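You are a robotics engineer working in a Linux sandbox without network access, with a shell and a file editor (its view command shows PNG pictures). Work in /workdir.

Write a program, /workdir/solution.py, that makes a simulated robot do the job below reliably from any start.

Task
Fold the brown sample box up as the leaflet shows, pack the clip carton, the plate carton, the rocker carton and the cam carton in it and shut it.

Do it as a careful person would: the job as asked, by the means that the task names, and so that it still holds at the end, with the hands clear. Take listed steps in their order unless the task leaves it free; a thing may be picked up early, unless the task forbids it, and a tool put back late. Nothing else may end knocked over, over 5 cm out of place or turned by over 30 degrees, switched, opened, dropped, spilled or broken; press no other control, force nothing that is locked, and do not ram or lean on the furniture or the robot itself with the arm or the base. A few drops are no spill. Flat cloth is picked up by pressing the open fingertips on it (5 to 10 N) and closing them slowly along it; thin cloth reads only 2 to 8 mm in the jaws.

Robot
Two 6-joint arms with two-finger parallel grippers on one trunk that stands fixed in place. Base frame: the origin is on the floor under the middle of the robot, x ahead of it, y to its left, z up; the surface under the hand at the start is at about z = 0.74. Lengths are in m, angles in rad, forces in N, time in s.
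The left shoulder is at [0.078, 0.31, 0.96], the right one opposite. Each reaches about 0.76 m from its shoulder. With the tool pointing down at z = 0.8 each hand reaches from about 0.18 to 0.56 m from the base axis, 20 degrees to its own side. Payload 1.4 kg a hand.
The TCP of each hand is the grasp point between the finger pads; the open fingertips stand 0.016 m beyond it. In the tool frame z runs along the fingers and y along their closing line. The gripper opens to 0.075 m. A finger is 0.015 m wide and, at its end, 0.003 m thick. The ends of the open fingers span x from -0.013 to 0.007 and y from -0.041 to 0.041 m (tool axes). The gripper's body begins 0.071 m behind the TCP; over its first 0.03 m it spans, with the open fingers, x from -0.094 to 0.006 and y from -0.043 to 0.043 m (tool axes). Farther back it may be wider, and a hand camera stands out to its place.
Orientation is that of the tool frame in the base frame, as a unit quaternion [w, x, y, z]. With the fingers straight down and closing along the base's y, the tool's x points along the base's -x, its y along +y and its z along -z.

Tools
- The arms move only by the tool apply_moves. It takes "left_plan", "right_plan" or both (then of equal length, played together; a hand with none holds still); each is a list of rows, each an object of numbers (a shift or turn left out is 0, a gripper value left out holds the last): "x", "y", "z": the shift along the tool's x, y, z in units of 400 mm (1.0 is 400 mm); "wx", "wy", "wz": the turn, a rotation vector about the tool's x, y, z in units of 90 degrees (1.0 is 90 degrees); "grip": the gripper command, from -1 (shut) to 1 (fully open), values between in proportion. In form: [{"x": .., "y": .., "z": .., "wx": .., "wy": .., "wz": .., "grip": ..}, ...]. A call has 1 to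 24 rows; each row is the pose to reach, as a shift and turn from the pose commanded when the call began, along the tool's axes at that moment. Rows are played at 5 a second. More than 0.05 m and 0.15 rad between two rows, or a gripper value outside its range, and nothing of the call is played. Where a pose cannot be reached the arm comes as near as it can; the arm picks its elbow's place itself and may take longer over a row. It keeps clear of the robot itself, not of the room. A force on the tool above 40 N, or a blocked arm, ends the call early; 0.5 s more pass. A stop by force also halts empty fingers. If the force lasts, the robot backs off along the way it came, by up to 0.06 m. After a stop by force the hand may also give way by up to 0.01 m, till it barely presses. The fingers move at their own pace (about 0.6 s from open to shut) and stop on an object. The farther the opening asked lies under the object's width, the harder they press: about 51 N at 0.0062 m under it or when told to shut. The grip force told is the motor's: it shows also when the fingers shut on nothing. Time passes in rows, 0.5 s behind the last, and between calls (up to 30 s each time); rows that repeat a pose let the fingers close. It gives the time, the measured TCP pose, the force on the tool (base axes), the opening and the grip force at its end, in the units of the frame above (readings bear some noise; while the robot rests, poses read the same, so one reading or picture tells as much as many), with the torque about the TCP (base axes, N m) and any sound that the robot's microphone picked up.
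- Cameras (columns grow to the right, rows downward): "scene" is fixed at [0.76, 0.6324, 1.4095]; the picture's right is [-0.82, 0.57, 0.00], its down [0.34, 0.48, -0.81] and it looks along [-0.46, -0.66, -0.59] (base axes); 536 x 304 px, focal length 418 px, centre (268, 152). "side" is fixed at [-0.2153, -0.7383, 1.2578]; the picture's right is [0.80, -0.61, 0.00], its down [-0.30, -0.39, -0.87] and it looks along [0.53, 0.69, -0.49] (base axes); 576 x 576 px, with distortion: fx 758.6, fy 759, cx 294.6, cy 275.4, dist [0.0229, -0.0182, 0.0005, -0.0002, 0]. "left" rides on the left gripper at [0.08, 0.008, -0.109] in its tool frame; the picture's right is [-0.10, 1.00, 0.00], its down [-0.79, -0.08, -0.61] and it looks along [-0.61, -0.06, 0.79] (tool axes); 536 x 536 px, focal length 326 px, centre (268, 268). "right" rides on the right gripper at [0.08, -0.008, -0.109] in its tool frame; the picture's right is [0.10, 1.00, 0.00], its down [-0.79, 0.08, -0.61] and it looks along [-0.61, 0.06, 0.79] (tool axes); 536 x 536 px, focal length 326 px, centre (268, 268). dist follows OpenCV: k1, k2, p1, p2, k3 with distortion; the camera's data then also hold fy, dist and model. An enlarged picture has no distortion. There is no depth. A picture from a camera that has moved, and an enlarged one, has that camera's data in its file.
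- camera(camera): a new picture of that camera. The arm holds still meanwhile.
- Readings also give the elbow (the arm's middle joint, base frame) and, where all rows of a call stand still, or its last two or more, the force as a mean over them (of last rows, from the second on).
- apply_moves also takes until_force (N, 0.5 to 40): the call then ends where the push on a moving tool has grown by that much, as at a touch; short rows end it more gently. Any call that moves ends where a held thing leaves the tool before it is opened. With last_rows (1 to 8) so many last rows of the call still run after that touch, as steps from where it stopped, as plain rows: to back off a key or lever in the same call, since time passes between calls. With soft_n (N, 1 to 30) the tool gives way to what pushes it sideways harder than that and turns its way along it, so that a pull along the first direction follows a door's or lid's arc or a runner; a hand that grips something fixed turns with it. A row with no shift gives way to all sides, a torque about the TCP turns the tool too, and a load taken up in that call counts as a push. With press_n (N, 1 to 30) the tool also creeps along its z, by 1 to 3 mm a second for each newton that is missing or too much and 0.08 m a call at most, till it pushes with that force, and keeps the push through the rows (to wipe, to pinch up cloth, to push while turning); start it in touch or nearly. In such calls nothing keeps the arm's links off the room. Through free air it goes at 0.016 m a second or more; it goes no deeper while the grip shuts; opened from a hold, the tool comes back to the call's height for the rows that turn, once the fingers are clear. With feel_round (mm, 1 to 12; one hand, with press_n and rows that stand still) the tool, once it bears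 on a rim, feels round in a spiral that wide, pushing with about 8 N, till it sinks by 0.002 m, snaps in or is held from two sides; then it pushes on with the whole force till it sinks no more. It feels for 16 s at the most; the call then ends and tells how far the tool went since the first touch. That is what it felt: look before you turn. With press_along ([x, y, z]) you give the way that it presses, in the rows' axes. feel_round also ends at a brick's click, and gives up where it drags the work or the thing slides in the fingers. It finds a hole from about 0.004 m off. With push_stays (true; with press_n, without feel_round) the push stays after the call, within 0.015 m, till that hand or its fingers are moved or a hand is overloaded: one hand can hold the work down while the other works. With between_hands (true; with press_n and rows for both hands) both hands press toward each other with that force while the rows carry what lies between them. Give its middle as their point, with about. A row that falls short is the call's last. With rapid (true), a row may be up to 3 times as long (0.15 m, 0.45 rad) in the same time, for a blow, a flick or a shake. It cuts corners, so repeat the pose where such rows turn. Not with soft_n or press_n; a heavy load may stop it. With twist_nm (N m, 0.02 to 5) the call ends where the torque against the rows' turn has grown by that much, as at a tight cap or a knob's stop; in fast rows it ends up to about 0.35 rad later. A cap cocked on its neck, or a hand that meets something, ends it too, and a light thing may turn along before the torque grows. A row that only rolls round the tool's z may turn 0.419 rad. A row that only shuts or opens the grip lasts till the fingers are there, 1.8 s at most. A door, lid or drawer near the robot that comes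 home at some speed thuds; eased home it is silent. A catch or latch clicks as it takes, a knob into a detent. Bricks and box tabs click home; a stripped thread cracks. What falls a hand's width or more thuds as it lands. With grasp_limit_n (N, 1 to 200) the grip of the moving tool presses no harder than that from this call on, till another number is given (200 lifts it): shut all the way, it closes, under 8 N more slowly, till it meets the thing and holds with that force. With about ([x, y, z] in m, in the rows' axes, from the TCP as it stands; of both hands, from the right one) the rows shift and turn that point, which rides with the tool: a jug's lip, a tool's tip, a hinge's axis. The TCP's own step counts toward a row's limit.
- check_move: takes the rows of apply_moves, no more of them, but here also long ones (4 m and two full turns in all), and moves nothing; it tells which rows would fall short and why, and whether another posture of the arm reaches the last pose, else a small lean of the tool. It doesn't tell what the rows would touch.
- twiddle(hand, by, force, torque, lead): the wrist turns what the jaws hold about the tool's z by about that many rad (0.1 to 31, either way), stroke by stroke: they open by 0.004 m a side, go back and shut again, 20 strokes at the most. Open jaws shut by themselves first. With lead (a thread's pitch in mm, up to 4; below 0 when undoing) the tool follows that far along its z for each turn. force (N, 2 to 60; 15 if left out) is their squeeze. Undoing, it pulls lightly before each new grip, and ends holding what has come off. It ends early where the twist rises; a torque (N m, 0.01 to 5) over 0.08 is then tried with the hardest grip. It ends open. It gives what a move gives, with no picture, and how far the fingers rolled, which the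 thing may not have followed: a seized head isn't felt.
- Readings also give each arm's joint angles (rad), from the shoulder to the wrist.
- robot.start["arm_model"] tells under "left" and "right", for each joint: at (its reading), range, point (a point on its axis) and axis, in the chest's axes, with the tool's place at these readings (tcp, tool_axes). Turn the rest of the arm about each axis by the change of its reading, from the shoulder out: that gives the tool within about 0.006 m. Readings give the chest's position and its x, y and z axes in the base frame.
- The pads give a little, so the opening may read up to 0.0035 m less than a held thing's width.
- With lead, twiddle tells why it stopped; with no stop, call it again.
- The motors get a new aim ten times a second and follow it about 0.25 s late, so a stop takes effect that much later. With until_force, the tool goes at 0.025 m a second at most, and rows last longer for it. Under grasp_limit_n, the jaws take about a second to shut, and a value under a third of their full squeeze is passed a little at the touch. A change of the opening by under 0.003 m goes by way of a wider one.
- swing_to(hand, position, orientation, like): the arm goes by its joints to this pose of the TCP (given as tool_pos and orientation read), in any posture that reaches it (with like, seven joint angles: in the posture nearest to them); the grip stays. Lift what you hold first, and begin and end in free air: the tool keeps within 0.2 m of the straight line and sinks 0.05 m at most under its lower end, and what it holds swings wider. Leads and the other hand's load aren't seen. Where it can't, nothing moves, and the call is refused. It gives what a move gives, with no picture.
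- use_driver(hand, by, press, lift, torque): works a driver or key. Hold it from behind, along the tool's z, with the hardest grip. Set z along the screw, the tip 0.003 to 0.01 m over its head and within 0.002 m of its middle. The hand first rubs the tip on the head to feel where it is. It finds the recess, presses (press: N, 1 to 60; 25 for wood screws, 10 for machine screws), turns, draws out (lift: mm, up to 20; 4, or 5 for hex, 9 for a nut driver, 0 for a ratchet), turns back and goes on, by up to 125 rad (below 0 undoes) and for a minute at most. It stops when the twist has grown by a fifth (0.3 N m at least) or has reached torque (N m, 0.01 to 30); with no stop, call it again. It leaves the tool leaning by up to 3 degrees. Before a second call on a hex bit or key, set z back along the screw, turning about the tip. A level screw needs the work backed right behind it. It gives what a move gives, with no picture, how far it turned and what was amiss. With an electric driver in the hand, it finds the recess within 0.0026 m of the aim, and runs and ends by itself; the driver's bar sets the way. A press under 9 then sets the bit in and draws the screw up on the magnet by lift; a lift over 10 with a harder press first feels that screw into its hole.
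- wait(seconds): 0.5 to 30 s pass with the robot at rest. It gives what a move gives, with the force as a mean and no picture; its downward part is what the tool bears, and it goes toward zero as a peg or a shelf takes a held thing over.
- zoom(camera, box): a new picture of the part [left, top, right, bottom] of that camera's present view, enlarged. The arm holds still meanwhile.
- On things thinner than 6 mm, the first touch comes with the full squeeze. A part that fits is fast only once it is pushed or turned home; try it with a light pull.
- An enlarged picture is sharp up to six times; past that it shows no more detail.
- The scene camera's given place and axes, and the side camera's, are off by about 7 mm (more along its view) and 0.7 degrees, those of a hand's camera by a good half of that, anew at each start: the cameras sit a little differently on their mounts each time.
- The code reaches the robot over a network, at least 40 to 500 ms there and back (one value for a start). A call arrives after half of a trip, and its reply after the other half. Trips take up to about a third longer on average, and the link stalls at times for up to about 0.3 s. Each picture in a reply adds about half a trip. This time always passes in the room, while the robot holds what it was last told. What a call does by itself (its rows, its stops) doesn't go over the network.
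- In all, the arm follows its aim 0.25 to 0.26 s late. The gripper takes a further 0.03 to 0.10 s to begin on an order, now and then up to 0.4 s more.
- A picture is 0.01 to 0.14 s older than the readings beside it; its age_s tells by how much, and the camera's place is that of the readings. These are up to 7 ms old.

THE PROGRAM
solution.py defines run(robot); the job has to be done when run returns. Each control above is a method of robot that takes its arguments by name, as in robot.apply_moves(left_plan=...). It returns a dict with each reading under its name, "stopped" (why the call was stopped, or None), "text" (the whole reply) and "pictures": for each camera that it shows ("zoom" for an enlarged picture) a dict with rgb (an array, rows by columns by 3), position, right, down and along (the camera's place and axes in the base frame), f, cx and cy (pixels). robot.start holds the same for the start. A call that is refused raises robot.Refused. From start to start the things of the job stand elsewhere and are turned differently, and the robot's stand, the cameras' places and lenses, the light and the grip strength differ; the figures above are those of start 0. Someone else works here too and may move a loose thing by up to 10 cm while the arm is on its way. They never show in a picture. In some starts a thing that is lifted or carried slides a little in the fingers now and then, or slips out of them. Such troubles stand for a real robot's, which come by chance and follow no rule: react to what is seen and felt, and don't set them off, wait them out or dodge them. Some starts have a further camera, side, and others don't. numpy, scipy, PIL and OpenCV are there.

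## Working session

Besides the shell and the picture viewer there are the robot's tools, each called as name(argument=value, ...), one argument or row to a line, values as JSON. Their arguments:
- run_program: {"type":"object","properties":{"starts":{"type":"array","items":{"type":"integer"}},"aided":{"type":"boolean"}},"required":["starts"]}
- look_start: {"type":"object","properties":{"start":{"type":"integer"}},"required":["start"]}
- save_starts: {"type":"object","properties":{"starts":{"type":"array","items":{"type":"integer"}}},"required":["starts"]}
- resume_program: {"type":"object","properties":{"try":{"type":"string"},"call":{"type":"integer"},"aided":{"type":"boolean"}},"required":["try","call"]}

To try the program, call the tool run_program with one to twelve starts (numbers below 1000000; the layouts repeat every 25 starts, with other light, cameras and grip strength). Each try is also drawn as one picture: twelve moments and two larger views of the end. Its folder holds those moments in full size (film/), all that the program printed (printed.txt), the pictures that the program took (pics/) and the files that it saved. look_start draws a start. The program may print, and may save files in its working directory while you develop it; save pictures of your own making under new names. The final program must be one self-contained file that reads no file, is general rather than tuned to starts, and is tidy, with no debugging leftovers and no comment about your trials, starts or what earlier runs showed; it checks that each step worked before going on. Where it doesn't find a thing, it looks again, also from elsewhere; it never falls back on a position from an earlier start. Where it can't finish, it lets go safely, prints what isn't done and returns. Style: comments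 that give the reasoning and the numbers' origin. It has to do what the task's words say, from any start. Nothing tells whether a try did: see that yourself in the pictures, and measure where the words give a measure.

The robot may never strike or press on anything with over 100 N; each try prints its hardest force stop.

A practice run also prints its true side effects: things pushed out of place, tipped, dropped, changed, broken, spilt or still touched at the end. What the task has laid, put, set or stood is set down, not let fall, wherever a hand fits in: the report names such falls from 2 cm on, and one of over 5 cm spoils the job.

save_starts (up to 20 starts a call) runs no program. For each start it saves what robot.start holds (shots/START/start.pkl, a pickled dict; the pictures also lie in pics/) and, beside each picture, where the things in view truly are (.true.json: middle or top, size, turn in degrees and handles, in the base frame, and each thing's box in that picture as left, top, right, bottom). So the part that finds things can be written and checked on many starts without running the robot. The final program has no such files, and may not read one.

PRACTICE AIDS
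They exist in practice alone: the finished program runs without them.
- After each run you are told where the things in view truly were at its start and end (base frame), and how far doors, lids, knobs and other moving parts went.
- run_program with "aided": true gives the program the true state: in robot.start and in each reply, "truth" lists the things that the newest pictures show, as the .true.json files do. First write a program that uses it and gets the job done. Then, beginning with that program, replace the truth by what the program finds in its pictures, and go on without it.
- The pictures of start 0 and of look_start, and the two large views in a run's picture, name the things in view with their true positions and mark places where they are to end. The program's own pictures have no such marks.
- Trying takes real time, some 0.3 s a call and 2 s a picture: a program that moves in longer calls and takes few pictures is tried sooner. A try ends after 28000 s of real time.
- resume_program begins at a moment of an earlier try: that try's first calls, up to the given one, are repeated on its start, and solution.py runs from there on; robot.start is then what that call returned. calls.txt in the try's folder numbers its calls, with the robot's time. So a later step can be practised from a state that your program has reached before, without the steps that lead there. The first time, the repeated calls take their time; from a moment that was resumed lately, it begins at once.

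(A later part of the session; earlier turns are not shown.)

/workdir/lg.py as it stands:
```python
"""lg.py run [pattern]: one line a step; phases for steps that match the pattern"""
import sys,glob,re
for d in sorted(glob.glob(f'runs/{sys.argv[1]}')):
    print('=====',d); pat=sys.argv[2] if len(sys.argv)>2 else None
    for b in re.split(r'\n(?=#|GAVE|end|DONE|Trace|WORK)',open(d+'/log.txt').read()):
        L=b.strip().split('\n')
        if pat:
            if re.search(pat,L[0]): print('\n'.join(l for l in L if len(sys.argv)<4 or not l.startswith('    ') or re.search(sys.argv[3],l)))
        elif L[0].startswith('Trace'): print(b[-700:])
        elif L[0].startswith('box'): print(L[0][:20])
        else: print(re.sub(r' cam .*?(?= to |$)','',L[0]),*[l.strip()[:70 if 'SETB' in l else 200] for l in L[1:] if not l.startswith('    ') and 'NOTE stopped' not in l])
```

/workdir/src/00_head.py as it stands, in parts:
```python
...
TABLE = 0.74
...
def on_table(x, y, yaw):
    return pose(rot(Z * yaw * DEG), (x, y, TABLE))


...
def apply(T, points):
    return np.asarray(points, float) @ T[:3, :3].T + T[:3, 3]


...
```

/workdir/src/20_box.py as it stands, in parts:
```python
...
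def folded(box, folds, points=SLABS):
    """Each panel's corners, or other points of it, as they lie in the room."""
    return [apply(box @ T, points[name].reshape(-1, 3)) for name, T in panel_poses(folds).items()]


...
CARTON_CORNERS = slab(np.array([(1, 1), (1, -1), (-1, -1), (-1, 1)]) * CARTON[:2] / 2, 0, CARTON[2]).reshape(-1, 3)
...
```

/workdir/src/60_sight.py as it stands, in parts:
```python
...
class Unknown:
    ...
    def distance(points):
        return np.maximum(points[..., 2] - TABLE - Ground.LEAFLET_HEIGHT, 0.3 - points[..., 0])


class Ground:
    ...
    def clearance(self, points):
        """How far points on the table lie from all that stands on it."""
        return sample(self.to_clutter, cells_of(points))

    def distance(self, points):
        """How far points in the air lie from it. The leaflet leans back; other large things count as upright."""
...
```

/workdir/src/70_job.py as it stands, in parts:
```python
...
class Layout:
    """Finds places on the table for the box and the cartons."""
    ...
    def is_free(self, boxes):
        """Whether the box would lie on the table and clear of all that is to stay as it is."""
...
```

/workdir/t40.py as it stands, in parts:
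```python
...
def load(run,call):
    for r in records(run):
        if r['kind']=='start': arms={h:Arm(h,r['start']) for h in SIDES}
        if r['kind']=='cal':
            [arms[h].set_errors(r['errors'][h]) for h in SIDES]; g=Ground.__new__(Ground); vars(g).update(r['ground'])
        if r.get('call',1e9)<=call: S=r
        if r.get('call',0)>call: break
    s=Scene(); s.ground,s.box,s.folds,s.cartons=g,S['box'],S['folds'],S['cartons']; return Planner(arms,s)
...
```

run_program(
  starts=[125,126,128,129,131,137],
  aided=true,
)

```text
start 125: the program ran to its end; ended at 1570 s after 785 calls; force stops 3, the hardest at 40 N; side effects: none; picture: runs/068_start125/film.png
truly, at the start (base frame, m): brown sample box middle [0.317, -0.194, 0.741], turned 133.0 degrees; clip carton middle [0.49, -0.001, 0.75], turned 163.0 degrees; brown sample box inside top [0.315, -0.195, 0.743], turned 133.0 degrees; plate carton middle [0.35, 0.058, 0.75], turned -57.0 degrees; rocker carton middle [0.539, 0.073, 0.75], turned -168.0 degrees; cam carton middle [0.445, 0.105, 0.75], turned 134.0 degrees; brown sample box right front ear middle [0.325, -0.052, 0.741], turned to -0.0 degrees (shut 90.0, open 0.0); brown sample box right side middle [0.25, -0.121, 0.741], turned to 0.0 degrees (shut 90.0, open 0.0); brown sample box back wall middle [0.244, -0.261, 0.741], turned to -0.0 degrees (shut 90.0, open 0.0); brown sample box right back ear middle [0.177, -0.188, 0.741], turned to 0.0 degrees (shut 90.0, open 0.0); brown sample box front wall middle [0.39, -0.127, 0.741], turned to -0.0 degrees (shut 90.0, open 0.0); brown sample box left side middle [0.384, -0.267, 0.741], turned to 0.0 degrees (shut 90.0, open 0.0); brown sample box wall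 top middle [0.409, -0.109, 0.741], turned to -0.0 degrees (shut 90.0, open 0.0); brown sample box left back ear middle [0.311, -0.333, 0.741], turned to 0.0 degrees (shut 90.0, open 0.0); brown sample box inner wall middle [0.428, -0.092, 0.741], turned to 0.0 degrees (shut 90.0, open 0.0); brown sample box left front ear middle [0.459, -0.198, 0.741], turned to -0.0 degrees (shut 90.0, open 0.0)
truly, at the end (base frame, m): brown sample box middle [0.3, 0.005, 0.741], turned -150.0 degrees; clip carton middle [0.335, -0.498, 0.75], turned 180.0 degrees; brown sample box inside top [0.301, 0.004, 0.743], turned -150.0 degrees; plate carton middle [0.342, -0.006, 0.753], turned -149.0 degrees; rocker carton middle [0.288, -0.038, 0.753], turned 30.0 degrees; cam carton middle [0.24, -0.503, 0.75], turned 0.0 degrees; brown sample box lid flap middle [0.427, -0.213, 0.829], turned to 61.6 degrees (shut 90.0, open 0.0); brown sample box right lid wing middle [0.329, -0.187, 0.802], turned to 89.9 degrees (shut 90.0, open 0.0); leaflet middle [0.522, -0.307, 0.873], turned -130.0 degrees; brown sample box lid middle [0.393, -0.154, 0.785], turned to -0.7 degrees (shut 90.0, open 0.0); brown sample box left lid wing middle [0.453, -0.115, 0.802], turned to 92.4 degrees (shut 90.0, open 0.0); brown sample box left front ear middle [0.305, 0.093, 0.765], turned to 89.6 degrees (shut 90.0, open 0.0); brown sample box right back ear middle [0.292, -0.083, 0.764], turned to 93.2 degrees (shut 90.0, open 0.0); brown sample box wall top middle [0.263, 0.069, 0.787], turned to 77.7 degrees (shut 90.0, open 0.0); brown sample box back wall middle [0.349, -0.079, 0.75], turned to 22.4 degrees (shut 90.0, open 0.0); brown sample box front wall middle [0.261, 0.072, 0.764], turned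 to 89.5 degrees (shut 90.0, open 0.0)
truly, parts that move: brown sample box right front ear turns from 90 (shut) to 0 (open) degrees: -0 at the start, -0 to 172 on the way, 89.6 at the end; brown sample box right side turns from 90 (shut) to 0 (open) degrees: 0 at the start, 0 to 128 on the way, 89.8 at the end; brown sample box back wall turns from 90 (shut) to 0 (open) degrees: -0 at the start, -0.1 to 22.4 on the way, 22.4 at the end; brown sample box right back ear turns from 90 (shut) to 0 (open) degrees: 0 at the start, 0 to 172 on the way, 93.2 at the end; brown sample box front wall turns from 90 (shut) to 0 (open) degrees: -0 at the start, -0.3 to 92 on the way, 89.5 at the end; brown sample box left side turns from 90 (shut) to 0 (open) degrees: 0 at the start, 0 to 129.5 on the way, 88.6 at the end; brown sample box wall top turns from 90 (shut) to 0 (open) degrees: -0 at the start, -0.1 to 79.6 on the way, 77.7 at the end; brown sample box left back ear turns from 90 (shut) to 0 (open) degrees: 0 at the start, 0 to 172 on the way, 93.6 at the end
Setback at the clip carton: no clear way for the right arm
Setback at the clip carton: stopped (right hand): the force on the tool passed its limit at 40 N (the readings are from after the stop); the commanded pose is now the measured one
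Setback at the clip carton: stopped (right hand): the force on the tool passed its limit at 40 N (the readings are from after the stop); the commanded pose is now the measured one
Setback at the clip carton: stopped (right hand): the force on the tool passed its limit at 40 N (the readings are from after the stop); the commanded pose is now the measured one
Setback at the clip carton: stopped (right hand): the arm was blocked (forearm on something outside); the commanded pose is now the measured one
Not done: the clip carton is not packed; the cam carton is not packed; the lid is not folded home

start 126: the program ran to its end; ended at 1247 s after 789 calls; force stops 0; side effects: none; picture: runs/068_start126/film.png
truly, at the start (base frame, m): brown sample box middle [0.363, -0.128, 0.741], turned 132.0 degrees; clip carton middle [0.607, 0.066, 0.75], turned 123.0 degrees; brown sample box inside top [0.362, -0.129, 0.743], turned 132.0 degrees; plate carton middle [0.458, 0.108, 0.75], turned -107.0 degrees; rocker carton middle [0.611, -0.043, 0.75], turned 123.0 degrees; cam carton middle [0.587, 0.16, 0.75], turned -11.0 degrees; brown sample box back wall middle [0.289, -0.194, 0.741], turned to -0.0 degrees (shut 90.0, open 0.0); brown sample box right side middle [0.297, -0.054, 0.741], turned to 0.0 degrees (shut 90.0, open 0.0); brown sample box right back ear middle [0.224, -0.12, 0.741], turned to 0.0 degrees (shut 90.0, open 0.0); brown sample box left side middle [0.429, -0.202, 0.741], turned to 0.0 degrees (shut 90.0, open 0.0); brown sample box front wall middle [0.437, -0.062, 0.741], turned to -0.0 degrees (shut 90.0, open 0.0); brown sample box left back ear middle [0.356, -0.268, 0.741], turned to 0.0 degrees (shut 90.0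, open 0.0); brown sample box right front ear middle [0.373, 0.013, 0.741], turned to -0.0 degrees (shut 90.0, open 0.0); brown sample box lid middle [0.219, -0.257, 0.741], turned to 0.0 degrees (shut 90.0, open 0.0); brown sample box right lid wing middle [0.158, -0.193, 0.741], turned to 0.0 degrees (shut 90.0, open 0.0); brown sample box wall top middle [0.456, -0.045, 0.741], turned to -0.0 degrees (shut 90.0, open 0.0)
truly, at the end (base frame, m): brown sample box middle [0.345, -0.026, 0.741], turned 175.0 degrees; clip carton middle [0.361, -0.011, 0.753], turned -175.0 degrees; brown sample box inside top [0.345, -0.027, 0.743], turned 175.0 degrees; plate carton middle [0.309, -0.06, 0.753], turned -2.0 degrees; rocker carton middle [0.605, -0.044, 0.75], turned 123.0 degrees; cam carton middle [0.377, -0.061, 0.753], turned -5.0 degrees; brown sample box lid flap middle [0.322, -0.288, 0.805], turned to 62.9 degrees (shut 90.0, open 0.0); brown sample box left lid wing middle [0.4, -0.22, 0.788], turned to 90.8 degrees (shut 90.0, open 0.0); brown sample box lid middle [0.329, -0.215, 0.77], turned to -1.3 degrees (shut 90.0, open 0.0); brown sample box right lid wing middle [0.258, -0.207, 0.788], turned to 91.9 degrees (shut 90.0, open 0.0); brown sample box back wall middle [0.337, -0.124, 0.747], turned to 15.1 degrees (shut 90.0, open 0.0); leaflet middle [0.617, -0.286, 0.873], turned -135.0 degrees; brown sample box left back ear middle [0.39, -0.102, 0.764], turned to 92.7 degrees (shut 90.0, open 0.0); brown sample box right back ear middle [0.288, -0.093, 0.765], turned to 91.4 degrees (shut 90.0, open 0.0); brown sample box wall top middle [0.352, 0.048, 0.787], turned to 77.5 degrees (shut 90.0, open 0.0); brown sample box right front ear middle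 [0.304, 0.052, 0.765], turned to 89.6 degrees (shut 90.0, open 0.0)
truly, parts that move: brown sample box back wall turns from 90 (shut) to 0 (open) degrees: -0 at the start, -0.4 to 15.2 on the way, 15.1 at the end; brown sample box right side turns from 90 (shut) to 0 (open) degrees: 0 at the start, 0 to 131 on the way, 88.5 at the end; brown sample box right back ear turns from 90 (shut) to 0 (open) degrees: 0 at the start, -1.1 to 172 on the way, 91.4 at the end; brown sample box left side turns from 90 (shut) to 0 (open) degrees: 0 at the start, 0 to 128 on the way, 90.6 at the end; brown sample box front wall turns from 90 (shut) to 0 (open) degrees: -0 at the start, -0.1 to 91.9 on the way, 89.5 at the end; brown sample box left back ear turns from 90 (shut) to 0 (open) degrees: 0 at the start, 0 to 172 on the way, 92.7 at the end; brown sample box right front ear turns from 90 (shut) to 0 (open) degrees: -0 at the start, -1.1 to 170.1 on the way, 89.6 at the end; brown sample box lid turns from 90 (shut) to 0 (open) degrees: 0 at the start, -1.3 to 8.3 on the way, -1.3 at the end
Setback at the front wall: the fingers did not get to their place (over)
Setback at the rocker carton: the fingers did not get to their place (lower)
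Setback at the rocker carton: the fingers did not get to their place (lower)
Setback at the rocker carton: the fingers did not get to their place (lower)
Not done: the rocker carton is not packed; the lid is not folded home

start 128: the program ran to its end; ended at 1426 s after 804 calls; force stops 1, the hardest at 40 N; side effects: none; picture: runs/068_start128/film.png
truly, at the start (base frame, m): brown sample box middle [0.295, -0.117, 0.741], turned 119.0 degrees; clip carton middle [0.612, -0.006, 0.75], turned 136.0 degrees; brown sample box inside top [0.294, -0.118, 0.743], turned 119.0 degrees; plate carton middle [0.389, 0.11, 0.75], turned -55.0 degrees; rocker carton middle [0.489, 0.144, 0.75], turned 148.0 degrees; cam carton middle [0.522, 0.076, 0.75], turned 50.0 degrees; brown sample box left side middle [0.343, -0.204, 0.741], turned to 0.0 degrees (shut 90.0, open 0.0); brown sample box left front ear middle [0.432, -0.155, 0.741], turned to -0.0 degrees (shut 90.0, open 0.0); leaflet middle [0.447, -0.387, 0.873], turned -137.0 degrees; brown sample box front wall middle [0.382, -0.069, 0.741], turned to -0.0 degrees (shut 90.0, open 0.0); brown sample box right front ear middle [0.337, 0.019, 0.741], turned to -0.0 degrees (shut 90.0, open 0.0); brown sample box wall top middle [0.405, -0.057, 0.741], turned to -0.0 degrees (shut 90.0, open 0.0); brown sample box left back ear middle [0.256, -0.251, 0.741], turned to 0.0 degrees (shut 90.0, open 0.0); brown sample box inner wall middle [0.427, -0.044, 0.741], turned to 0.0 degrees (shut 90.0, open 0.0); brown sample box back wall middle [0.208, -0.164, 0.741], turned to -0.0 degrees (shut 90.0, open 0.0); brown sample box right side middle [0.247, -0.03, 0.741], turned to 0.0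 degrees (shut 90.0, open 0.0)
truly, at the end (base frame, m): brown sample box middle [0.402, 0.083, 0.741], turned -149.0 degrees; clip carton middle [0.392, 0.043, 0.753], turned 30.0 degrees; brown sample box inside top [0.403, 0.082, 0.743], turned -149.0 degrees; plate carton middle [0.448, 0.076, 0.753], turned 29.0 degrees; rocker carton middle [0.363, 0.09, 0.753], turned -146.0 degrees; cam carton middle [0.613, -0.157, 0.75], turned -45.0 degrees; leaflet middle [0.449, -0.39, 0.873], turned -138.0 degrees; brown sample box wall top middle [0.364, 0.146, 0.787], turned to 77.8 degrees (shut 90.0, open 0.0); brown sample box left front ear middle [0.406, 0.171, 0.765], turned to 89.6 degrees (shut 90.0, open 0.0); brown sample box front wall middle [0.363, 0.149, 0.764], turned to 89.5 degrees (shut 90.0, open 0.0); brown sample box inner wall middle [0.366, 0.143, 0.766], turned to 101.1 degrees (shut 90.0, open 0.0); brown sample box right front ear middle [0.323, 0.122, 0.764], turned to 89.6 degrees (shut 90.0, open 0.0); brown sample box right lid wing middle [0.432, -0.109, 0.803], turned to 90.1 degrees (shut 90.0, open 0.0); brown sample box lid flap middle [0.53, -0.133, 0.831], turned to 64.8 degrees (shut 90.0, open 0.0); brown sample box left side middle [0.468, 0.123, 0.764], turned to 88.6 degrees (shut 90.0, open 0.0); cap nut middle [0.612, 0.308, 0.748], turned -135.0 degrees
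truly, parts that move: brown sample box left side turns from 90 (shut) to 0 (open) degrees: 0 at the start, 0 to 130.9 on the way, 88.6 at the end; brown sample box left front ear turns from 90 (shut) to 0 (open) degrees: -0 at the start, -0 to 165.1 on the way, 89.6 at the end; brown sample box front wall turns from 90 (shut) to 0 (open) degrees: -0 at the start, -0.1 to 92 on the way, 89.5 at the end; brown sample box right front ear turns from 90 (shut) to 0 (open) degrees: -0 at the start, -0.2 to 172 on the way, 89.6 at the end; brown sample box wall top turns from 90 (shut) to 0 (open) degrees: -0 at the start, -0.1 to 79.8 on the way, 77.8 at the end; brown sample box left back ear turns from 90 (shut) to 0 (open) degrees: 0 at the start, 0 to 172 on the way, 93.4 at the end; brown sample box inner wall turns from 90 (shut) to 0 (open) degrees: 0 at the start, -0.3 to 122.9 on the way, 101.1 at the end; brown sample box back wall turns from 90 (shut) to 0 (open) degrees: -0 at the start, -0.2 to 23.5 on the way, 23.2 at the end
Setback at the left side: stopped in row 6 (right hand): the force on the tool passed its limit at 40 N (the readings are from after the stop); the commanded pose is now the measured one
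Setback at the front wall: stopped in row 5 (left hand): the held thing left the tool; the commanded pose is now the measured one
Setback: out of reach: cam carton
Setback: out of reach: cam carton
Setback: out of reach: cam carton
Setback: out of reach: cam carton
Setback: out of reach: cam carton
Setback: out of reach: cam carton
Not done: the cam carton is not packed; the lid is not folded home

start 129: the program ran to its end; ended at 1698 s after 969 calls; force stops 2, the hardest at 40 N; side effects: none; picture: runs/068_start129/film.png
truly, at the start (base frame, m): brown sample box middle [0.409, -0.086, 0.741], turned 156.0 degrees; clip carton middle [0.741, -0.04, 0.75], turned 171.0 degrees; brown sample box inside top [0.409, -0.088, 0.743], turned 156.0 degrees; plate carton middle [0.606, 0.015, 0.75], turned 131.0 degrees; rocker carton middle [0.612, -0.086, 0.75], turned -23.0 degrees; cam carton middle [0.654, 0.162, 0.75], turned -26.0 degrees; brown sample box back wall middle [0.369, -0.177, 0.741], turned to -0.0 degrees (shut 90.0, open 0.0); brown sample box right front ear middle [0.361, 0.047, 0.741], turned to -0.0 degrees (shut 90.0, open 0.0); brown sample box right back ear middle [0.279, -0.135, 0.741], turned to 0.0 degrees (shut 90.0, open 0.0); brown sample box lid middle [0.33, -0.262, 0.741], turned to 0.0 degrees (shut 90.0, open 0.0); brown sample box left back ear middle [0.459, -0.217, 0.741], turned to 0.0 degrees (shut 90.0, open 0.0); brown sample box right side middle [0.319, -0.045, 0.741], turned to 0.0 degrees (shut 90.0, open 0.0); brown sample box right lid wing middle [0.247, -0.228, 0.741], turned to 0.0 degrees (shut 90.0, open 0.0); brown sample box left side middle [0.5, -0.127, 0.741], turned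 to 0.0 degrees (shut 90.0, open 0.0); brown sample box left lid wing middle [0.41, -0.302, 0.741], turned to 0.0 degrees (shut 90.0, open 0.0); brown sample box inner wall middle [0.472, 0.051, 0.741], turned to 0.0 degrees (shut 90.0, open 0.0)
truly, at the end (base frame, m): brown sample box middle [0.417, -0.076, 0.741], turned 168.0 degrees; clip carton middle [0.455, -0.062, 0.753], turned 168.0 degrees; brown sample box inside top [0.417, -0.077, 0.743], turned 168.0 degrees; plate carton middle [0.388, -0.047, 0.753], turned 170.0 degrees; rocker carton middle [0.379, -0.101, 0.753], turned -12.0 degrees; cam carton middle [0.439, -0.115, 0.753], turned -12.0 degrees; brown sample box lid flap middle [0.392, -0.192, 0.929], turned to 51.7 degrees (shut 90.0, open 0.0); brown sample box lid middle [0.392, -0.193, 0.845], turned to 33.5 degrees (shut 90.0, open 0.0); brown sample box right lid wing middle [0.325, -0.161, 0.851], turned to 91.4 degrees (shut 90.0, open 0.0); brown sample box left lid wing middle [0.466, -0.192, 0.851], turned to 89.5 degrees (shut 90.0, open 0.0); brown sample box back wall middle [0.398, -0.166, 0.758], turned to 46.8 degrees (shut 90.0, open 0.0); brown sample box right back ear middle [0.352, -0.135, 0.765], turned to 92.6 degrees (shut 90.0, open 0.0); leaflet middle [0.605, -0.349, 0.873], turned -139.0 degrees; brown sample box left back ear middle [0.452, -0.157, 0.764], turned to 92.7 degrees (shut 90.0, open 0.0); brown sample box right side middle [0.342, -0.059, 0.764], turned to 88.6 degrees (shut 90.0, open 0.0); brown sample box left side middle [0.493, -0.092, 0.764], turned to 88.8 degrees (shut 90.0, open 0.0)
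truly, parts that move: brown sample box back wall turns from 90 (shut) to 0 (open) degrees: -0 at the start, -0.2 to 87.6 on the way, 46.8 at the end; brown sample box right front ear turns from 90 (shut) to 0 (open) degrees: -0 at the start, -0 to 168.5 on the way, 89.6 at the end; brown sample box right back ear turns from 90 (shut) to 0 (open) degrees: 0 at the start, -0.1 to 172 on the way, 92.6 at the end; brown sample box lid turns from 90 (shut) to 0 (open) degrees: 0 at the start, -0.7 to 63.9 on the way, 33.5 at the end; brown sample box left back ear turns from 90 (shut) to 0 (open) degrees: 0 at the start, 0 to 172 on the way, 92.7 at the end; brown sample box right side turns from 90 (shut) to 0 (open) degrees: 0 at the start, 0 to 133.5 on the way, 88.6 at the end; brown sample box right lid wing turns from 90 (shut) to 0 (open) degrees: 0 at the start, 0 to 126.1 on the way, 91.4 at the end; brown sample box left side turns from 90 (shut) to 0 (open) degrees: 0 at the start, 0 to 131.1 on the way, 88.8 at the end
Setback at the right lid wing: stopped in row 3 (right hand): the force on the tool passed its limit at 40 N (the readings are from after the stop); the commanded pose is now the measured one
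Setback at the right lid wing: stopped in row 3 (right hand): the force on the tool passed its limit at 40 N (the readings are from after the stop); the commanded pose is now the measured one
Setback at the cam carton: the fingers did not get to their place (lower)
Setback at the cam carton: the cam carton is gone
Setback at the clip carton: the box has been moved
Setback at the lid: the fingers did not get to their place (down)
Setback at the lid: the fingers did not get to their place (down)
Setback at the lid: the fingers did not get to their place (down)
Not done: the lid is not folded home

start 131: the program ran to its end; ended at 1943 s after 928 calls; force stops 2, the hardest at 40 N; side effects: none; picture: runs/068_start131/film.png
truly, at the start (base frame, m): brown sample box middle [0.474, -0.226, 0.741], turned 176.0 degrees; clip carton middle [0.486, 0.207, 0.75], turned -140.0 degrees; brown sample box inside top [0.473, -0.228, 0.743], turned 176.0 degrees; plate carton middle [0.382, 0.039, 0.75], turned 161.0 degrees; rocker carton middle [0.537, 0.082, 0.75], turned 108.0 degrees; cam carton middle [0.512, 0.0, 0.75], turned -116.0 degrees; brown sample box right side middle [0.375, -0.219, 0.741], turned to 0.0 degrees (shut 90.0, open 0.0); brown sample box right front ear middle [0.383, -0.117, 0.741], turned to -0.0 degrees (shut 90.0, open 0.0); brown sample box right back ear middle [0.367, -0.317, 0.741], turned to 0.0 degrees (shut 90.0, open 0.0); brown sample box front wall middle [0.481, -0.127, 0.741], turned to -0.0 degrees (shut 90.0, open 0.0); brown sample box wall top middle [0.483, -0.101, 0.741], turned to -0.0 degrees (shut 90.0, open 0.0); brown sample box back wall middle [0.466, -0.325, 0.741], turned to -0.0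 degrees (shut 90.0, open 0.0); brown sample box inner wall middle [0.485, -0.076, 0.741], turned to 0.0 degrees (shut 90.0, open 0.0); brown sample box right lid wing middle [0.37, -0.415, 0.741], turned to 0.0 degrees (shut 90.0, open 0.0); cap nut middle [0.365, 0.35, 0.748], turned -90.0 degrees; brown sample box left side middle [0.572, -0.234, 0.741], turned to 0.0 degrees (shut 90.0, open 0.0)
truly, at the end (base frame, m): brown sample box middle [0.355, -0.038, 0.741], turned 165.0 degrees; clip carton middle [0.371, -0.077, 0.753], turned 164.0 degrees; brown sample box inside top [0.355, -0.039, 0.743], turned 165.0 degrees; plate carton middle [0.327, -0.01, 0.753], turned 163.0 degrees; rocker carton middle [0.31, -0.06, 0.753], turned 163.0 degrees; cam carton middle [0.387, -0.026, 0.753], turned -18.0 degrees; cap nut middle [0.365, 0.35, 0.748], turned -90.0 degrees; dimmer knob middle [0.43, 0.35, 0.747], turned -90.0 degrees; lamp lens middle [0.43, 0.41, 0.746], turned -90.0 degrees; brown sample box lid middle [0.333, -0.118, 0.846], turned to 54.1 degrees (shut 90.0, open 0.0); rocker middle [0.505, 0.359, 0.747], turned -94.0 degrees; rocker middle [0.505, 0.415, 0.747], turned -87.0 degrees; brown sample box lid flap middle [0.343, -0.084, 0.924], turned to 39.9 degrees (shut 90.0, open 0.0); brown sample box left lid wing middle [0.407, -0.121, 0.844], turned to 90.3 degrees (shut 90.0, open 0.0); rocker middle [0.505, 0.303, 0.747], turned -84.0 degrees; module grid middle [0.37, 0.58, 0.744], turned -89.0 degrees
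truly, parts that move: brown sample box right side turns from 90 (shut) to 0 (open) degrees: 0 at the start, 0 to 121.3 on the way, 90.6 at the end; brown sample box right front ear turns from 90 (shut) to 0 (open) degrees: -0 at the start, -1.2 to 162.4 on the way, 89.6 at the end; brown sample box right back ear turns from 90 (shut) to 0 (open) degrees: 0 at the start, -1.2 to 172 on the way, 89.5 at the end; brown sample box front wall turns from 90 (shut) to 0 (open) degrees: -0 at the start, -0.1 to 92.2 on the way, 89.4 at the end; brown sample box wall top turns from 90 (shut) to 0 (open) degrees: -0 at the start, -0.1 to 87.2 on the way, 80.4 at the end; brown sample box back wall turns from 90 (shut) to 0 (open) degrees: -0 at the start, -0.3 to 82.4 on the way, 52.4 at the end; brown sample box inner wall turns from 90 (shut) to 0 (open) degrees: 0 at the start, -0.8 to 110.1 on the way, 98.6 at the end; brown sample box right lid wing turns from 90 (shut) to 0 (open) degrees: 0 at the start, 0 to 120.2 on the way, 90.7 at the end
Setback at the left side: stopped in row 6 (left hand): the force on the tool passed its limit at 40 N (the readings are from after the stop); the commanded pose is now the measured one
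Setback at the inner wall: stopped in row 6 (left hand): the held thing left the tool; the commanded pose is now the measured one
Setback at the front wall: no clear way for the right arm
Setback at the lid: the fingers did not get to their place (down)
Not done: the lid is not folded home

start 137: the program ran to its end; ended at 875 s after 479 calls; force stops 2, the hardest at 40 N; side effects: none; picture: runs/068_start137/film.png
truly, at the start (base frame, m): brown sample box middle [0.263, 0.242, 0.741], turned 180.0 degrees; clip carton middle [0.426, 0.407, 0.75], turned 130.0 degrees; brown sample box inside top [0.263, 0.24, 0.743], turned 180.0 degrees; plate carton middle [0.455, 0.228, 0.75], turned 55.0 degrees; rocker carton middle [0.545, 0.504, 0.75], turned -163.0 degrees; cam carton middle [0.289, 0.506, 0.75], turned -24.0 degrees; brown sample box lid middle [0.262, 0.049, 0.741], turned to 0.0 degrees (shut 90.0, open 0.0); brown sample box inner wall middle [0.264, 0.393, 0.741], turned to 0.0 degrees (shut 90.0, open 0.0); brown sample box lid flap middle [0.261, -0.041, 0.741], turned to 0.0 degrees (shut 90.0, open 0.0); brown sample box wall top middle [0.264, 0.367, 0.741], turned to -0.0 degrees (shut 90.0, open 0.0); brown sample box left lid wing middle [0.351, 0.045, 0.741], turned to 0.0 degrees (shut 90.0, open 0.0); brown sample box front wall middle [0.264, 0.341, 0.741], turned to -0.0 degrees (shut 90.0, open 0.0); brown sample box right lid wing middle [0.173, 0.046, 0.741], turned to 0.0 degrees (shut 90.0, open 0.0); brown sample box left front ear middle [0.363, 0.343, 0.741], turned to -0.0 degrees (shut 90.0, open 0.0); brown sample box back wall middle [0.262, 0.143, 0.741], turned to -0.0 degrees (shut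 90.0, open 0.0); brown sample box left back ear middle [0.361, 0.143, 0.741], turned to 0.0 degrees (shut 90.0, open 0.0)
truly, at the end (base frame, m): brown sample box middle [0.344, 0.054, 0.742], turned -176.0 degrees; clip carton middle [0.426, 0.407, 0.75], turned 130.0 degrees; brown sample box inside top [0.345, 0.053, 0.743], turned -176.0 degrees; plate carton middle [0.507, 0.369, 0.75], turned 0.0 degrees; rocker carton middle [0.545, 0.504, 0.75], turned -163.0 degrees; cam carton middle [0.289, 0.506, 0.75], turned -24.0 degrees; brown sample box lid flap middle [0.363, -0.228, 0.742], turned to 0.2 degrees (shut 90.0, open 0.0); brown sample box inner wall middle [0.335, 0.204, 0.75], turned to 1.3 degrees (shut 90.0, open 0.0); brown sample box wall top middle [0.336, 0.179, 0.742], turned to 15.1 degrees (shut 90.0, open 0.0); brown sample box front wall middle [0.338, 0.153, 0.741], turned to -0.0 degrees (shut 90.0, open 0.0); brown sample box right front ear middle [0.287, 0.126, 0.769], turned to 85.9 degrees (shut 90.0, open 0.0); brown sample box left front ear middle [0.393, 0.132, 0.769], turned to 88.0 degrees (shut 90.0, open 0.0); brown sample box right lid wing middle [0.268, -0.147, 0.742], turned to 0.3 degrees (shut 90.0, open 0.0); brown sample box lid middle [0.357, -0.138, 0.741], turned to 0.0 degrees (shut 90.0, open 0.0); rocker middle [0.405, 0.603, 0.747], turned -84.0 degrees; brown sample box left lid wing middle [0.446, -0.136, 0.742], turned to 0.5 degrees (shut 90.0, open 0.0)
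truly, parts that move: brown sample box lid turns from 90 (shut) to 0 (open) degrees: 0 at the start, -0.2 to 0 on the way, 0 at the end; brown sample box inner wall turns from 90 (shut) to 0 (open) degrees: 0 at the start, -0.3 to 12.6 on the way, 1.3 at the end; brown sample box lid flap turns from 90 (shut) to 0 (open) degrees: 0 at the start, 0 to 0.2 on the way, 0.2 at the end; brown sample box wall top turns from 90 (shut) to 0 (open) degrees: -0 at the start, -0.2 to 38.4 on the way, 15.1 at the end; brown sample box left lid wing turns from 90 (shut) to 0 (open) degrees: 0 at the start, 0 to 0.5 on the way, 0.5 at the end; brown sample box front wall turns from 90 (shut) to 0 (open) degrees: -0 at the start, -0.3 to 0.5 on the way, -0 at the end; brown sample box right lid wing turns from 90 (shut) to 0 (open) degrees: 0 at the start, 0 to 0.4 on the way, 0.3 at the end; brown sample box left front ear turns from 90 (shut) to 0 (open) degrees: -0 at the start, -0.1 to 164.9 on the way, 88 at the end
Setback at the right side: stopped in row 1 (left hand): the force on the tool passed its limit at 40 N (the readings are from after the stop); the commanded pose is now the measured one
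Setback at the left side: stopped in row 18 (left hand): the force on the tool passed its limit at 40 N (the readings are from after the stop); the commanded pose is now the measured one
Setback: the front wall is out of reach wherever the box lies
Setback: the front wall is out of reach wherever the box lies
Setback: the front wall is out of reach wherever the box lies
Setback: the front wall is out of reach wherever the box lies
Setback: the front wall is out of reach wherever the box lies
Setback: the front wall is out of reach wherever the box lies
Not done: the clip carton is not packed; the plate carton is not packed; the rocker carton is not packed; the cam carton is not packed; the front wall is not folded home; the right lid wing is not folded home; the left lid wing is not folded home; the lid flap is not folded home; the back wall is not folded home; the lid is not folded home
```

```bash
cd /workdir; python3 lg.py '068_start129' Shut | cut -c1-150 | grep -v 'look'; python3 lg.py '068_start131' Shut | cut -c1-150 | grep -v 'look\|  down\|  lower'
```

```text
===== runs/068_start129
#887 Shut lid r18 cam 173 lean 28>-137 x21 | cam -155 lean 55>115 x-81 cam -113 lean 50>120 x-73 
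    down: err 1,1,2 gap 75/75 sq 0 F -1,-1,1 
    raise: err 3,5,0 gap 75/75 sq 0 F 3,1,1 
    wings: err 0,4,-2 gap 75/75 sq 0 F -1,-5,0 {lid: 61, Rside: 89, Rlid wing: 92, Llid wing: 90, inner wall: 101, wall top: 78, front wall: 90, lid f
        b 90 T 151 f 65 edge 79,94 end 49,115 tips 22,101 97,102 tilt -1
    lower: err 1,-3,4 gap 75/75 sq 0 F 3,3,4 
  SETBACK lower the fingers did not get to their place (down)
  => 400,-91,-27 {front wall: 92, back wall: 45, lid: 34, lid flap: 51, Lback ear: 92}
#914 Shut lid r20 cam 166 lean 48>-117 x36 | cam -155 lean 55>115 x-81 cam -113 lean 50>120 x-73 
    down: err 1,-1,2 gap 4/4 sq 0 F 0,0,1 
    raise: err -1,2,2 gap 4/4 sq 0 F -1,-2,2 
    wings: err -3,-1,-3 gap 74/75 sq 0 F 0,-2,-1 {lid: 58, Lside: 89, lid flap: 52} box 6,6,6
        b 90 T 148 f 52 edge 80,110 end 45,122 tips 7,100 64,148 tilt -38
    lower: err -2,1,-1 gap 74/75 sq 0 F -1,-2,0 
  SETBACK lower the fingers did not get to their place (down)
  => 409,-86,-21 {front wall: 95, back wall: 42, lid: 37, lid flap: 57, Rlid wing: 88} TRUE {front wall: 90, lid flap: 52}
#941 Shut lid r20 cam 166 lean 48>-117 x36 | cam -155 lean 55>115 x-81 cam -113 lean 50>120 x-73 
    down: err 0,-1,2 gap 4/4 sq 0 F 0,-1,2 
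    raise: err -3,1,0 gap 4/4 sq 0 F -1,-2,0 
    wings: err -4,-3,-5 gap 75/75 sq 0 F -3,-1,1 {} box 3,6,6
        b 90 T 148 f 52 edge 80,109 end 46,121 tips 6,98 63,146 tilt -38
    lower: err -3,0,1 gap 75/75 sq 0 F 1,0,2 
  SETBACK lower the fingers did not get to their place (down)
  => 418,-76,-13 {front wall: 92, back wall: 45, lid flap: 53, Lback ear: 95, Llid wing: 93}
GAVE UP too many (Shut, lid)
===== runs/068_start131
#813 Shut lid r11 cam 167 lean 44>-120 x21 | cam 180 lean 55>90 x76 cam -113 lean 50>120 x-73 
    raise: err 0,6,1 gap 75/75 sq 1 F -2,-3,0 
    wings: err 0,6,-1 gap 74/75 sq 0 F 0,-2,2 {front wall: 90, wall top: 73, inner wall: 105, Rlid wing: 92, lid flap: 49, lid: 59, Llid wing: 90} box
        b 90 T 150 f 49 edge 82,107 end 47,119 tips 20,102 94,104 tilt -2
  NOTE heard: click, click
    catch: err -2,4,-2 gap 49/44 sq 0 F -3,-5,-1 {wall top: 80, inner wall: 98, lid flap: 57, lid: 71} box 2,3,0
        b 86 T 157 f 57 edge 82,82 end 51,103 tips 25,93 74,89 tilt 5
    curl: err -1,-2,-5 gap 45/45 sq 1 F 0,3,2 {lid flap: 75, lid: 75} box -4,-3,-4
        b 85 T 160 f 75 edge 75,65 end 54,95 tips 18,86 62,80 tilt 7
  NOTE Rhand out of reach, approached as far as the arm can: row 6 (row 6: joint 4 at its end (1 is at the shoulder); short by 0.004 m and 0.035 rad)
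    tuck: err 0,-5,8 gap 45/45 sq 2 F 3,6,6 {lid: 80} box -8,-5,-7
        b 86 T 166 f 75 edge 76,50 end 58,82 tips 27,74 69,58 tilt 18
    enter: err 0,-3,1 gap 56/56 sq 0 F 3,4,3 {lid flap: 48, lid: 86} box -8,-5,-7
        b 86 T 173 f 48 edge 90,41 end 63,65 tips 31,60 86,69 tilt -11
    home: err -3,-8,3 gap 56/56 sq 0 F -1,-2,4 {lid flap: 26} box -8,-6,-7
        b 90 T 177 f 26 edge 99,40 end 66,54 tips 32,51 88,54 tilt -5
    leave: err -2,-5,-2 gap 75/75 sq 0 F -2,-4,-4 {lid flap: 38, lid: 53} box -8,-6,-7
        b 52 T 105 f 38 edge -37,197 end -67,175 tips -40,206 34,208 tilt -4
  => 346,-33,-16 {front wall: 95, back wall: 48, lid: 57, lid flap: 42, Rside: 92} TRUE {front wall: 89, lid: 53, Lback ear: 88}
#850 Shut lid r8 cam 166 lean 48>-117 x36 | cam 180 lean 55>90 x76 cam -113 lean 50>120 x-73 
    raise: err -2,2,2 gap 4/4 sq 0 F -1,-2,1 
    wings: err -4,0,-3 gap 72/75 sq 0 F -2,-2,0 {lid: 68} box 4,0,0
        b 84 T 151 f 38 edge 80,109 end 44,115 tips 18,101 73,147 tilt -40
  SETBACK lower the fingers did not get to their place (down)
  => 349,-32,-16 {back wall: 44, lid flap: 35} TRUE {front wall: 89, lid: 51}
#891 Shut lid r15 cam 166 lean 48>-117 x36 | cam 180 lean 55>90 x76 cam -113 lean 50>120 x-73 
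    raise: err -2,3,2 gap 4/4 sq 1 F -1,-2,2 
    wings: err -4,0,-3 gap 73/75 sq 0 F 1,0,2 {} 
        b 84 T 152 f 38 edge 80,108 end 44,114 tips 17,100 73,147 tilt -40
    catch: err -2,2,-3 gap 52/49 sq 0 F -4,-6,0 {Rside: 91, lid flap: 47, lid: 74} 
        b 85 T 159 f 47 edge 86,81 end 53,97 tips 22,89 74,88 tilt 1
    curl: err -3,-5,-5 gap 50/50 sq 0 F 0,3,1 {lid flap: 52, lid: 80} box -1,-3,-4
        b 86 T 166 f 52 edge 87,59 end 59,82 tips 9,84 59,79 tilt 5
    tuck: err -2,-6,5 gap 50/50 sq 0 F -3,-1,3 {lid flap: 29, lid: 89} box -2,-3,-4
        b 87 T 176 f 29 edge 97,40 end 64,55 tips 15,71 63,54 tilt 18
    enter: err -2,-1,-5 gap 56/56 sq 0 F 1,4,2 {lid flap: 33} box -2,-3,-4
        b 87 T 176 f 33 edge 96,39 end 64,57 tips 22,54 77,61 tilt -8
    home: err -3,-5,2 gap 56/56 sq 0 F -1,-2,6 {lid flap: 24} box -2,-3,-4
        b 88 T 177 f 24 edge 99,41 end 65,54 tips 24,50 79,52 tilt -3
    leave: err 1,1,-3 gap 75/75 sq 0 F 2,3,0 {lid flap: 40, lid: 54} box -2,-4,-4
        b 53 T 107 f 40 edge -31,194 end -62,174 tips -39,205 35,204 tilt -1
  => 354,-40,-16 {back wall: 47, lid: 60, Lside: 92, Llid wing: 92} TRUE {front wall: 89, back wall: 52, lid: 54}
GAVE UP too many (Shut, lid)
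```

```bash
cd /workdir && cat tr.py | cut -c1-250; python3 lg.py '068_start131' Roll | cut -c1-150 | grep -v 'look'; python3 lg.py '068_start129' | grep -B1 '#887' | cut -c1-150; python3 tr.py 068_start129 896 906 left
```

```text
"""tr.py run first last [side]: fingertip places (box frame) by call"""
from off import *
import re,json
run,a,b=sys.argv[1],int(sys.argv[2]),int(sys.argv[3]); S={}
for r in records(run):
    if r['kind']=='start': arms={h:Arm(h,r['start']) for h in SIDES}
    if r['kind']=='cal': [arms[h].set_errors(r['errors'][h]) for h in SIDES]
    if r.get('call',1e9)<=a: S=r
    if r.get('call',0)>a: break
for blk in re.split(r'\n(?=\d+ [a-z_]+ )',open(f'runs/{run}/texts.txt').read()):
    n=int(blk.split()[0])
    if a<=n<=b and 'joint angles' in blk:
        d={l.split(':')[0]:json.loads(l.split(':')[1]) for l in blk.split('\n') if l.startswith(('left_','right_'))}; o=[]
        for h in (sys.argv[4:] or SIDES):
            A=arms[h]; A.read(d); T=inv(S['box'])@A.pose
            o.append(f"{h[0]} {(apply(T,(0,0,.016))/MM).round().astype(int)} g{A.gap:.0f} sq{A.squeeze:.0f} F{(inv(S['box'])[:3,:3]@A.force).round().astype(int)}")
        print(n,blk.split()[1][:5],*[re.sub(' +',' ',x) for x in o],*[l for l in blk.split('\n') if 'heard' in l])
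===== runs/068_start131
#462 Roll front wall l8 cam -178 lean 25>102 x41 | cam 90 lean 32>-90 x-0 cam -54 lean 30>-180 x-70 
    down: err 1,0,1 gap 4/3 sq 0 F 0,0,0 
    raise: err -2,-1,2 gap 75/75 sq 0 F -2,2,0 {Rside: 78, Rfront ear: 86, Rback ear: 93, front wall: 65, wall top: 46, inner wall: 9, Lside: 74, Lbac
    over: err 0,0,2 gap 51/50 sq 1 F 3,0,3 {Rside: 80, Rfront ear: 99, front wall: 88, wall top: 55, inner wall: 13, Lside: 76, Lfront ear: 105} 
    tuck: err 2,0,9 gap 50/50 sq 1 F 0,0,8 {Rside: 82, Rfront ear: 105, front wall: 92, inner wall: 24, Lside: 80, Lfront ear: 113} 
    close: err 2,-1,12 gap 39/37 sq 8 F 0,0,9 
    push: err -2,4,-16 gap 23/27 sq 9 F -3,3,4 
    shut: err 0,0,-5 gap 12/12 sq 53 F -4,8,7 {Rside: 89, Rfront ear: 90, wall top: 70, back wall: 3, inner wall: 110, Lside: 88, Lfront ear: 90} box 
    held: err 2,2,-17 gap 9/10 sq 23 F -1,1,-2 
    held: err 2,1,-15 gap 9/10 sq 12 F 0,-1,-2 
    held: err 1,1,-16 gap 10/10 sq 7 F 1,-1,-1 
    held: err 1,1,-16 gap 9/10 sq 16 F 2,0,-2 
    held: err 1,1,-16 gap 10/10 sq 7 F 1,-1,0 
    held: err 0,2,-14 gap 10/10 sq 8 F 1,-1,-2 
    held: err 0,1,-14 gap 10/10 sq 8 F 2,0,-1 
    held: err 0,2,-15 gap 9/10 sq 15 F 2,-1,-1 
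    held: err -1,2,-14 gap 10/10 sq 7 F 0,1,-2 
    held: err -2,2,-14 gap 10/10 sq 8 F -1,1,0 
  NOTE Rhand out of reach, approached as far as the arm can: row 15 (row 15: the arm would meet the robots body; short by 0.007 m and 0.017 rad)
    held: err -2,2,-14 gap 10/10 sq 7 F -2,1,-1 
    held: err -2,2,-14 gap 9/10 sq 16 F 0,0,-1 
    held: err -2,2,-14 gap 10/10 sq 6 F 0,0,-2 
  NOTE Rhand out of reach, approached as far as the arm can: row 1 (row 1: the arm would meet the robots body; short by 0.004 m and 0.017 rad)
  SETBACK held no clear way for the Rarm
  NOTE stopped in row 5 (Rhand): the force on the tool passed its limit at 40 N (the readings are from after the stop); the commanded pose is now the 
  => 404,-11,9 {front wall: 89, wall top: 90, inner wall: 90, Lside: 89, Rside: 88, Rfront ear: 90}
#875 Shift box r46 to 400,-90,-30 => 400,-91,-30 {}
#887 Shut lid r18 SETBACK lower the fingers did not get to their place (down) => 400,-91,-27 {front wall: 92, back wall: 45, lid: 34, lid flap: 51, Lb
896 apply l [-76 37 43] g4 sq0 F[ 0 0 11]
897 apply l [-76 37 43] g4 sq0 F[ 0 0 11]
899 apply l [-76 37 43] g3 sq0 F[ 0 1 11]
900 apply l [-87 58 83] g4 sq0 F[ 3 1 -2]
901 swing l [-79 89 91] g4 sq0 F[ 2 2 -1]
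902 apply l [-70 68 64] g4 sq0 F[-1 0 3]
903 apply l [-71 74 41] g4 sq0 F[ 0 1 12]
904 apply l [-70 73 45] g4 sq0 F[2 2 0]
905 apply l [-69 74 46] g12 sq0 F[-1 1 1]
906 apply l [-74 73 93] g12 sq0 F[ 1 1 -2]
```

```bash
cd /workdir && python3 lg.py '068_start131' Roll 'shut|tuck' | grep -o 'box .*'; python3 tr.py 068_start131 484 494; python3 lg.py '068_start12[5689]' Roll 'shut|over' | sed 's/{.*}//' | cut -c1-130
```

```text
box 3,0,-1
484 swing r [-142 -112 200] g5 sq0 F[3 1 1] l [43 75 6] g9 sq22 F[0 0 0]
485 swing r [-80 73 93] g5 sq0 F[-2 -3 1] l [43 74 7] g9 sq22 F[ 2 -1 1]
486 apply r [-64 77 62] g5 sq0 F[-1 -2 2] l [43 74 7] g9 sq22 F[ 1 0 -1]
487 apply r [-65 75 46] g4 sq0 F[0 1 6] l [43 74 7] g9 sq22 F[ 1 -1 -2]
488 apply r [-65 76 46] g4 sq0 F[0 2 8] l [43 74 7] g9 sq12 F[ 0 -1 -2]
489 apply r [-66 74 45] g4 sq0 F[ 1 1 13] l [43 74 7] g9 sq13 F[ 1 -1 -2]
490 apply r [-66 74 45] g4 sq0 F[ 0 0 14] l [43 74 7] g10 sq7 F[ 1 -1 -1]
491 apply r [-66 74 45] g4 sq0 F[-1 1 14] l [43 74 7] g10 sq6 F[ 1 1 -2]
492 apply r [-66 74 45] g4 sq0 F[ 0 1 14] l [43 74 7] g9 sq16 F[ 2 0 -2]
493 apply r [-66 74 45] g4 sq0 F[ 1 1 13] l [43 74 7] g9 sq15 F[ 1 0 -2]
494 apply r [-66 74 45] g4 sq0 F[ 0 1 14] l [43 74 7] g10 sq7 F[ 1 -1 0]
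===== runs/068_start125
#425 Roll front wall l10 cam -163 lean 44>133 x-49 | cam -179 lean 18>-60 x-3 cam 130 lean 0>-180 x62 
    over: err 3,2,6 gap 52/50 sq 1 F -4,2,7  
    shut: err -6,1,-3 gap 12/12 sq 51 F -5,8,8  
  NOTE heard: click, click
  => 370,-48,-22 
===== runs/068_start126
#368 Roll front wall l10 cam -163 lean 44>133 x-49 | cam -179 lean 18>-60 x-3 cam 130 lean 0>-180 x62 
    over: err -4,24,-22 gap 50/50 sq 1 F 3,1,-1  
  SETBACK over the fingers did not get to their place (over)
  => 378,-86,-14 
#393 Roll front wall l10 cam -167 lean 37>142 x-49 | cam -140 lean 32>-90 x3 cam 130 lean 0>-180 x62 
    over: err -1,1,4 gap 51/50 sq 1 F -3,1,6  
    shut: err -2,0,0 gap 12/12 sq 53 F -3,7,9  
  NOTE heard: click, click
  => 377,-86,-14 
===== runs/068_start128
#394 Roll front wall l6 cam -163 lean 44>133 x-49 | cam -179 lean 18>-60 x-3 cam 130 lean 0>-180 x62 
    over: err 2,3,6 gap 52/50 sq 1 F 0,2,5  
  NOTE stopped in row 5 (Lhand): the held thing Lthe tool; the commanded pose is now the measured one
  SETBACK push stopped in row 5 (Lhand): the held thing Lthe tool; the commanded pose is now the 
  NOTE stopped in row 1 (Lhand): the held thing Lthe tool; the commanded pose is now the measured one
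  NOTE stopped in row 1 (Lhand): the held thing Lthe tool; the commanded pose is now the measured one
  => 362,-41,-22 
#436 Roll front wall l14 cam -163 lean 44>133 x-49 | cam -140 lean 32>-90 x3 cam 129 lean 15>-0 x66 
    over: err -6,-5,-8 gap 50/50 sq 1 F 0,-1,1  
    shut: err -6,-3,3 gap 12/12 sq 51 F -4,1,14  
  NOTE heard: click, click
  => 419,-113,-49 
===== runs/068_start129
#420 Roll front wall l13 cam -163 lean 44>133 x-49 | cam -140 lean 32>-90 x3 cam 130 lean 0>-180 x62 
    over: err 0,3,5 gap 50/50 sq 1 F 2,2,6  
    shut: err -1,-1,9 gap 13/12 sq 29 F -2,2,10  
  NOTE heard: click, click
  => 392,-111,-26 
```

```bash
cd /workdir && cat > t44.py <<'EOF'
"""t44.py run:call ...: draw the ground map, with the box, cartons and free places"""
from t40 import *
ims=[]
for a in sys.argv[1:]:
    run,call=a.split(':'); P=load(run,int(call)); s=P.scene; L=Layout(P)
    xs,ys=np.meshgrid(np.arange(.9,.0,-.003),np.arange(.7,-.7,-.003),indexing='ij'); pts=np.stack([xs,ys,0*xs+TABLE],-1)
    im=np.zeros(xs.shape+(3,),np.uint8); im[s.ground.on_table(pts)>0]=(120,90,60); im[s.ground.clearance(pts)<=0.001]=(0,0,160)
    for h,c in((.02,(0,90,220)),(.1,(0,200,255))): im[s.ground.distance(pts+h*Z)<=0.001]=c
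    px=lambda p:np.int32(np.c_[(.7-p[:,1])/.003,(.9-p[:,0])/.003])
    for c in folded(s.box,s.folds): cv2.polylines(im,[px(c[:len(c)//2])],True,(255,255,255))
    for T in s.cartons.values(): cv2.polylines(im,[px(apply(T,CARTON_CORNERS[:4]))],True,(0,255,0))
    F=L.BOX_PLACES[L.is_free(L.BOX_PLACES)]; print(a,len(F),{k:round(v) for k,v in s.folds.items() if v>2} if len(sys.argv)==2 else '')
    for p in px(F[:,:3,3]): im[p[1],p[0]]=(255,0,255)
    ims.append(im)
ims+=[ims[0]*0]*(len(ims)%2); cv2.imwrite('v/m.png',np.vstack([np.hstack(ims[i:i+2]) for i in range(0,len(ims),2)]))
EOF
python3 t44.py 068_start137:479 | cut -c1-300; python3 t44.py 068_start137:479 068_start125:785 068_start128:804 068_start126:789; python3 lg.py 068_start137 | tail -12 | head -5 | cut -c1-200
```

```text
068_start137:479 101 {'wall top': 18, 'left side': 79, 'left front ear': 88, 'left back ear': 90, 'right side': 79, 'right front ear': 86, 'right back ear': 92}
068_start137:479 101 
068_start125:785 402 
068_start128:804 443 
068_start126:789 364 
#391 Ear Rfront ear l13 => 331,89,0 {Rfront ear: 88}
#408 Pinch inner wall l49 => 333,87,1 {wall top: 6}
#421 Pinch inner wall l49 => 337,77,2 {wall top: 13}
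#433 Pinch inner wall l49 => 340,63,3 {wall top: 9}
#445 Pinch inner wall l49 => 342,55,4 {wall top: 17}
```

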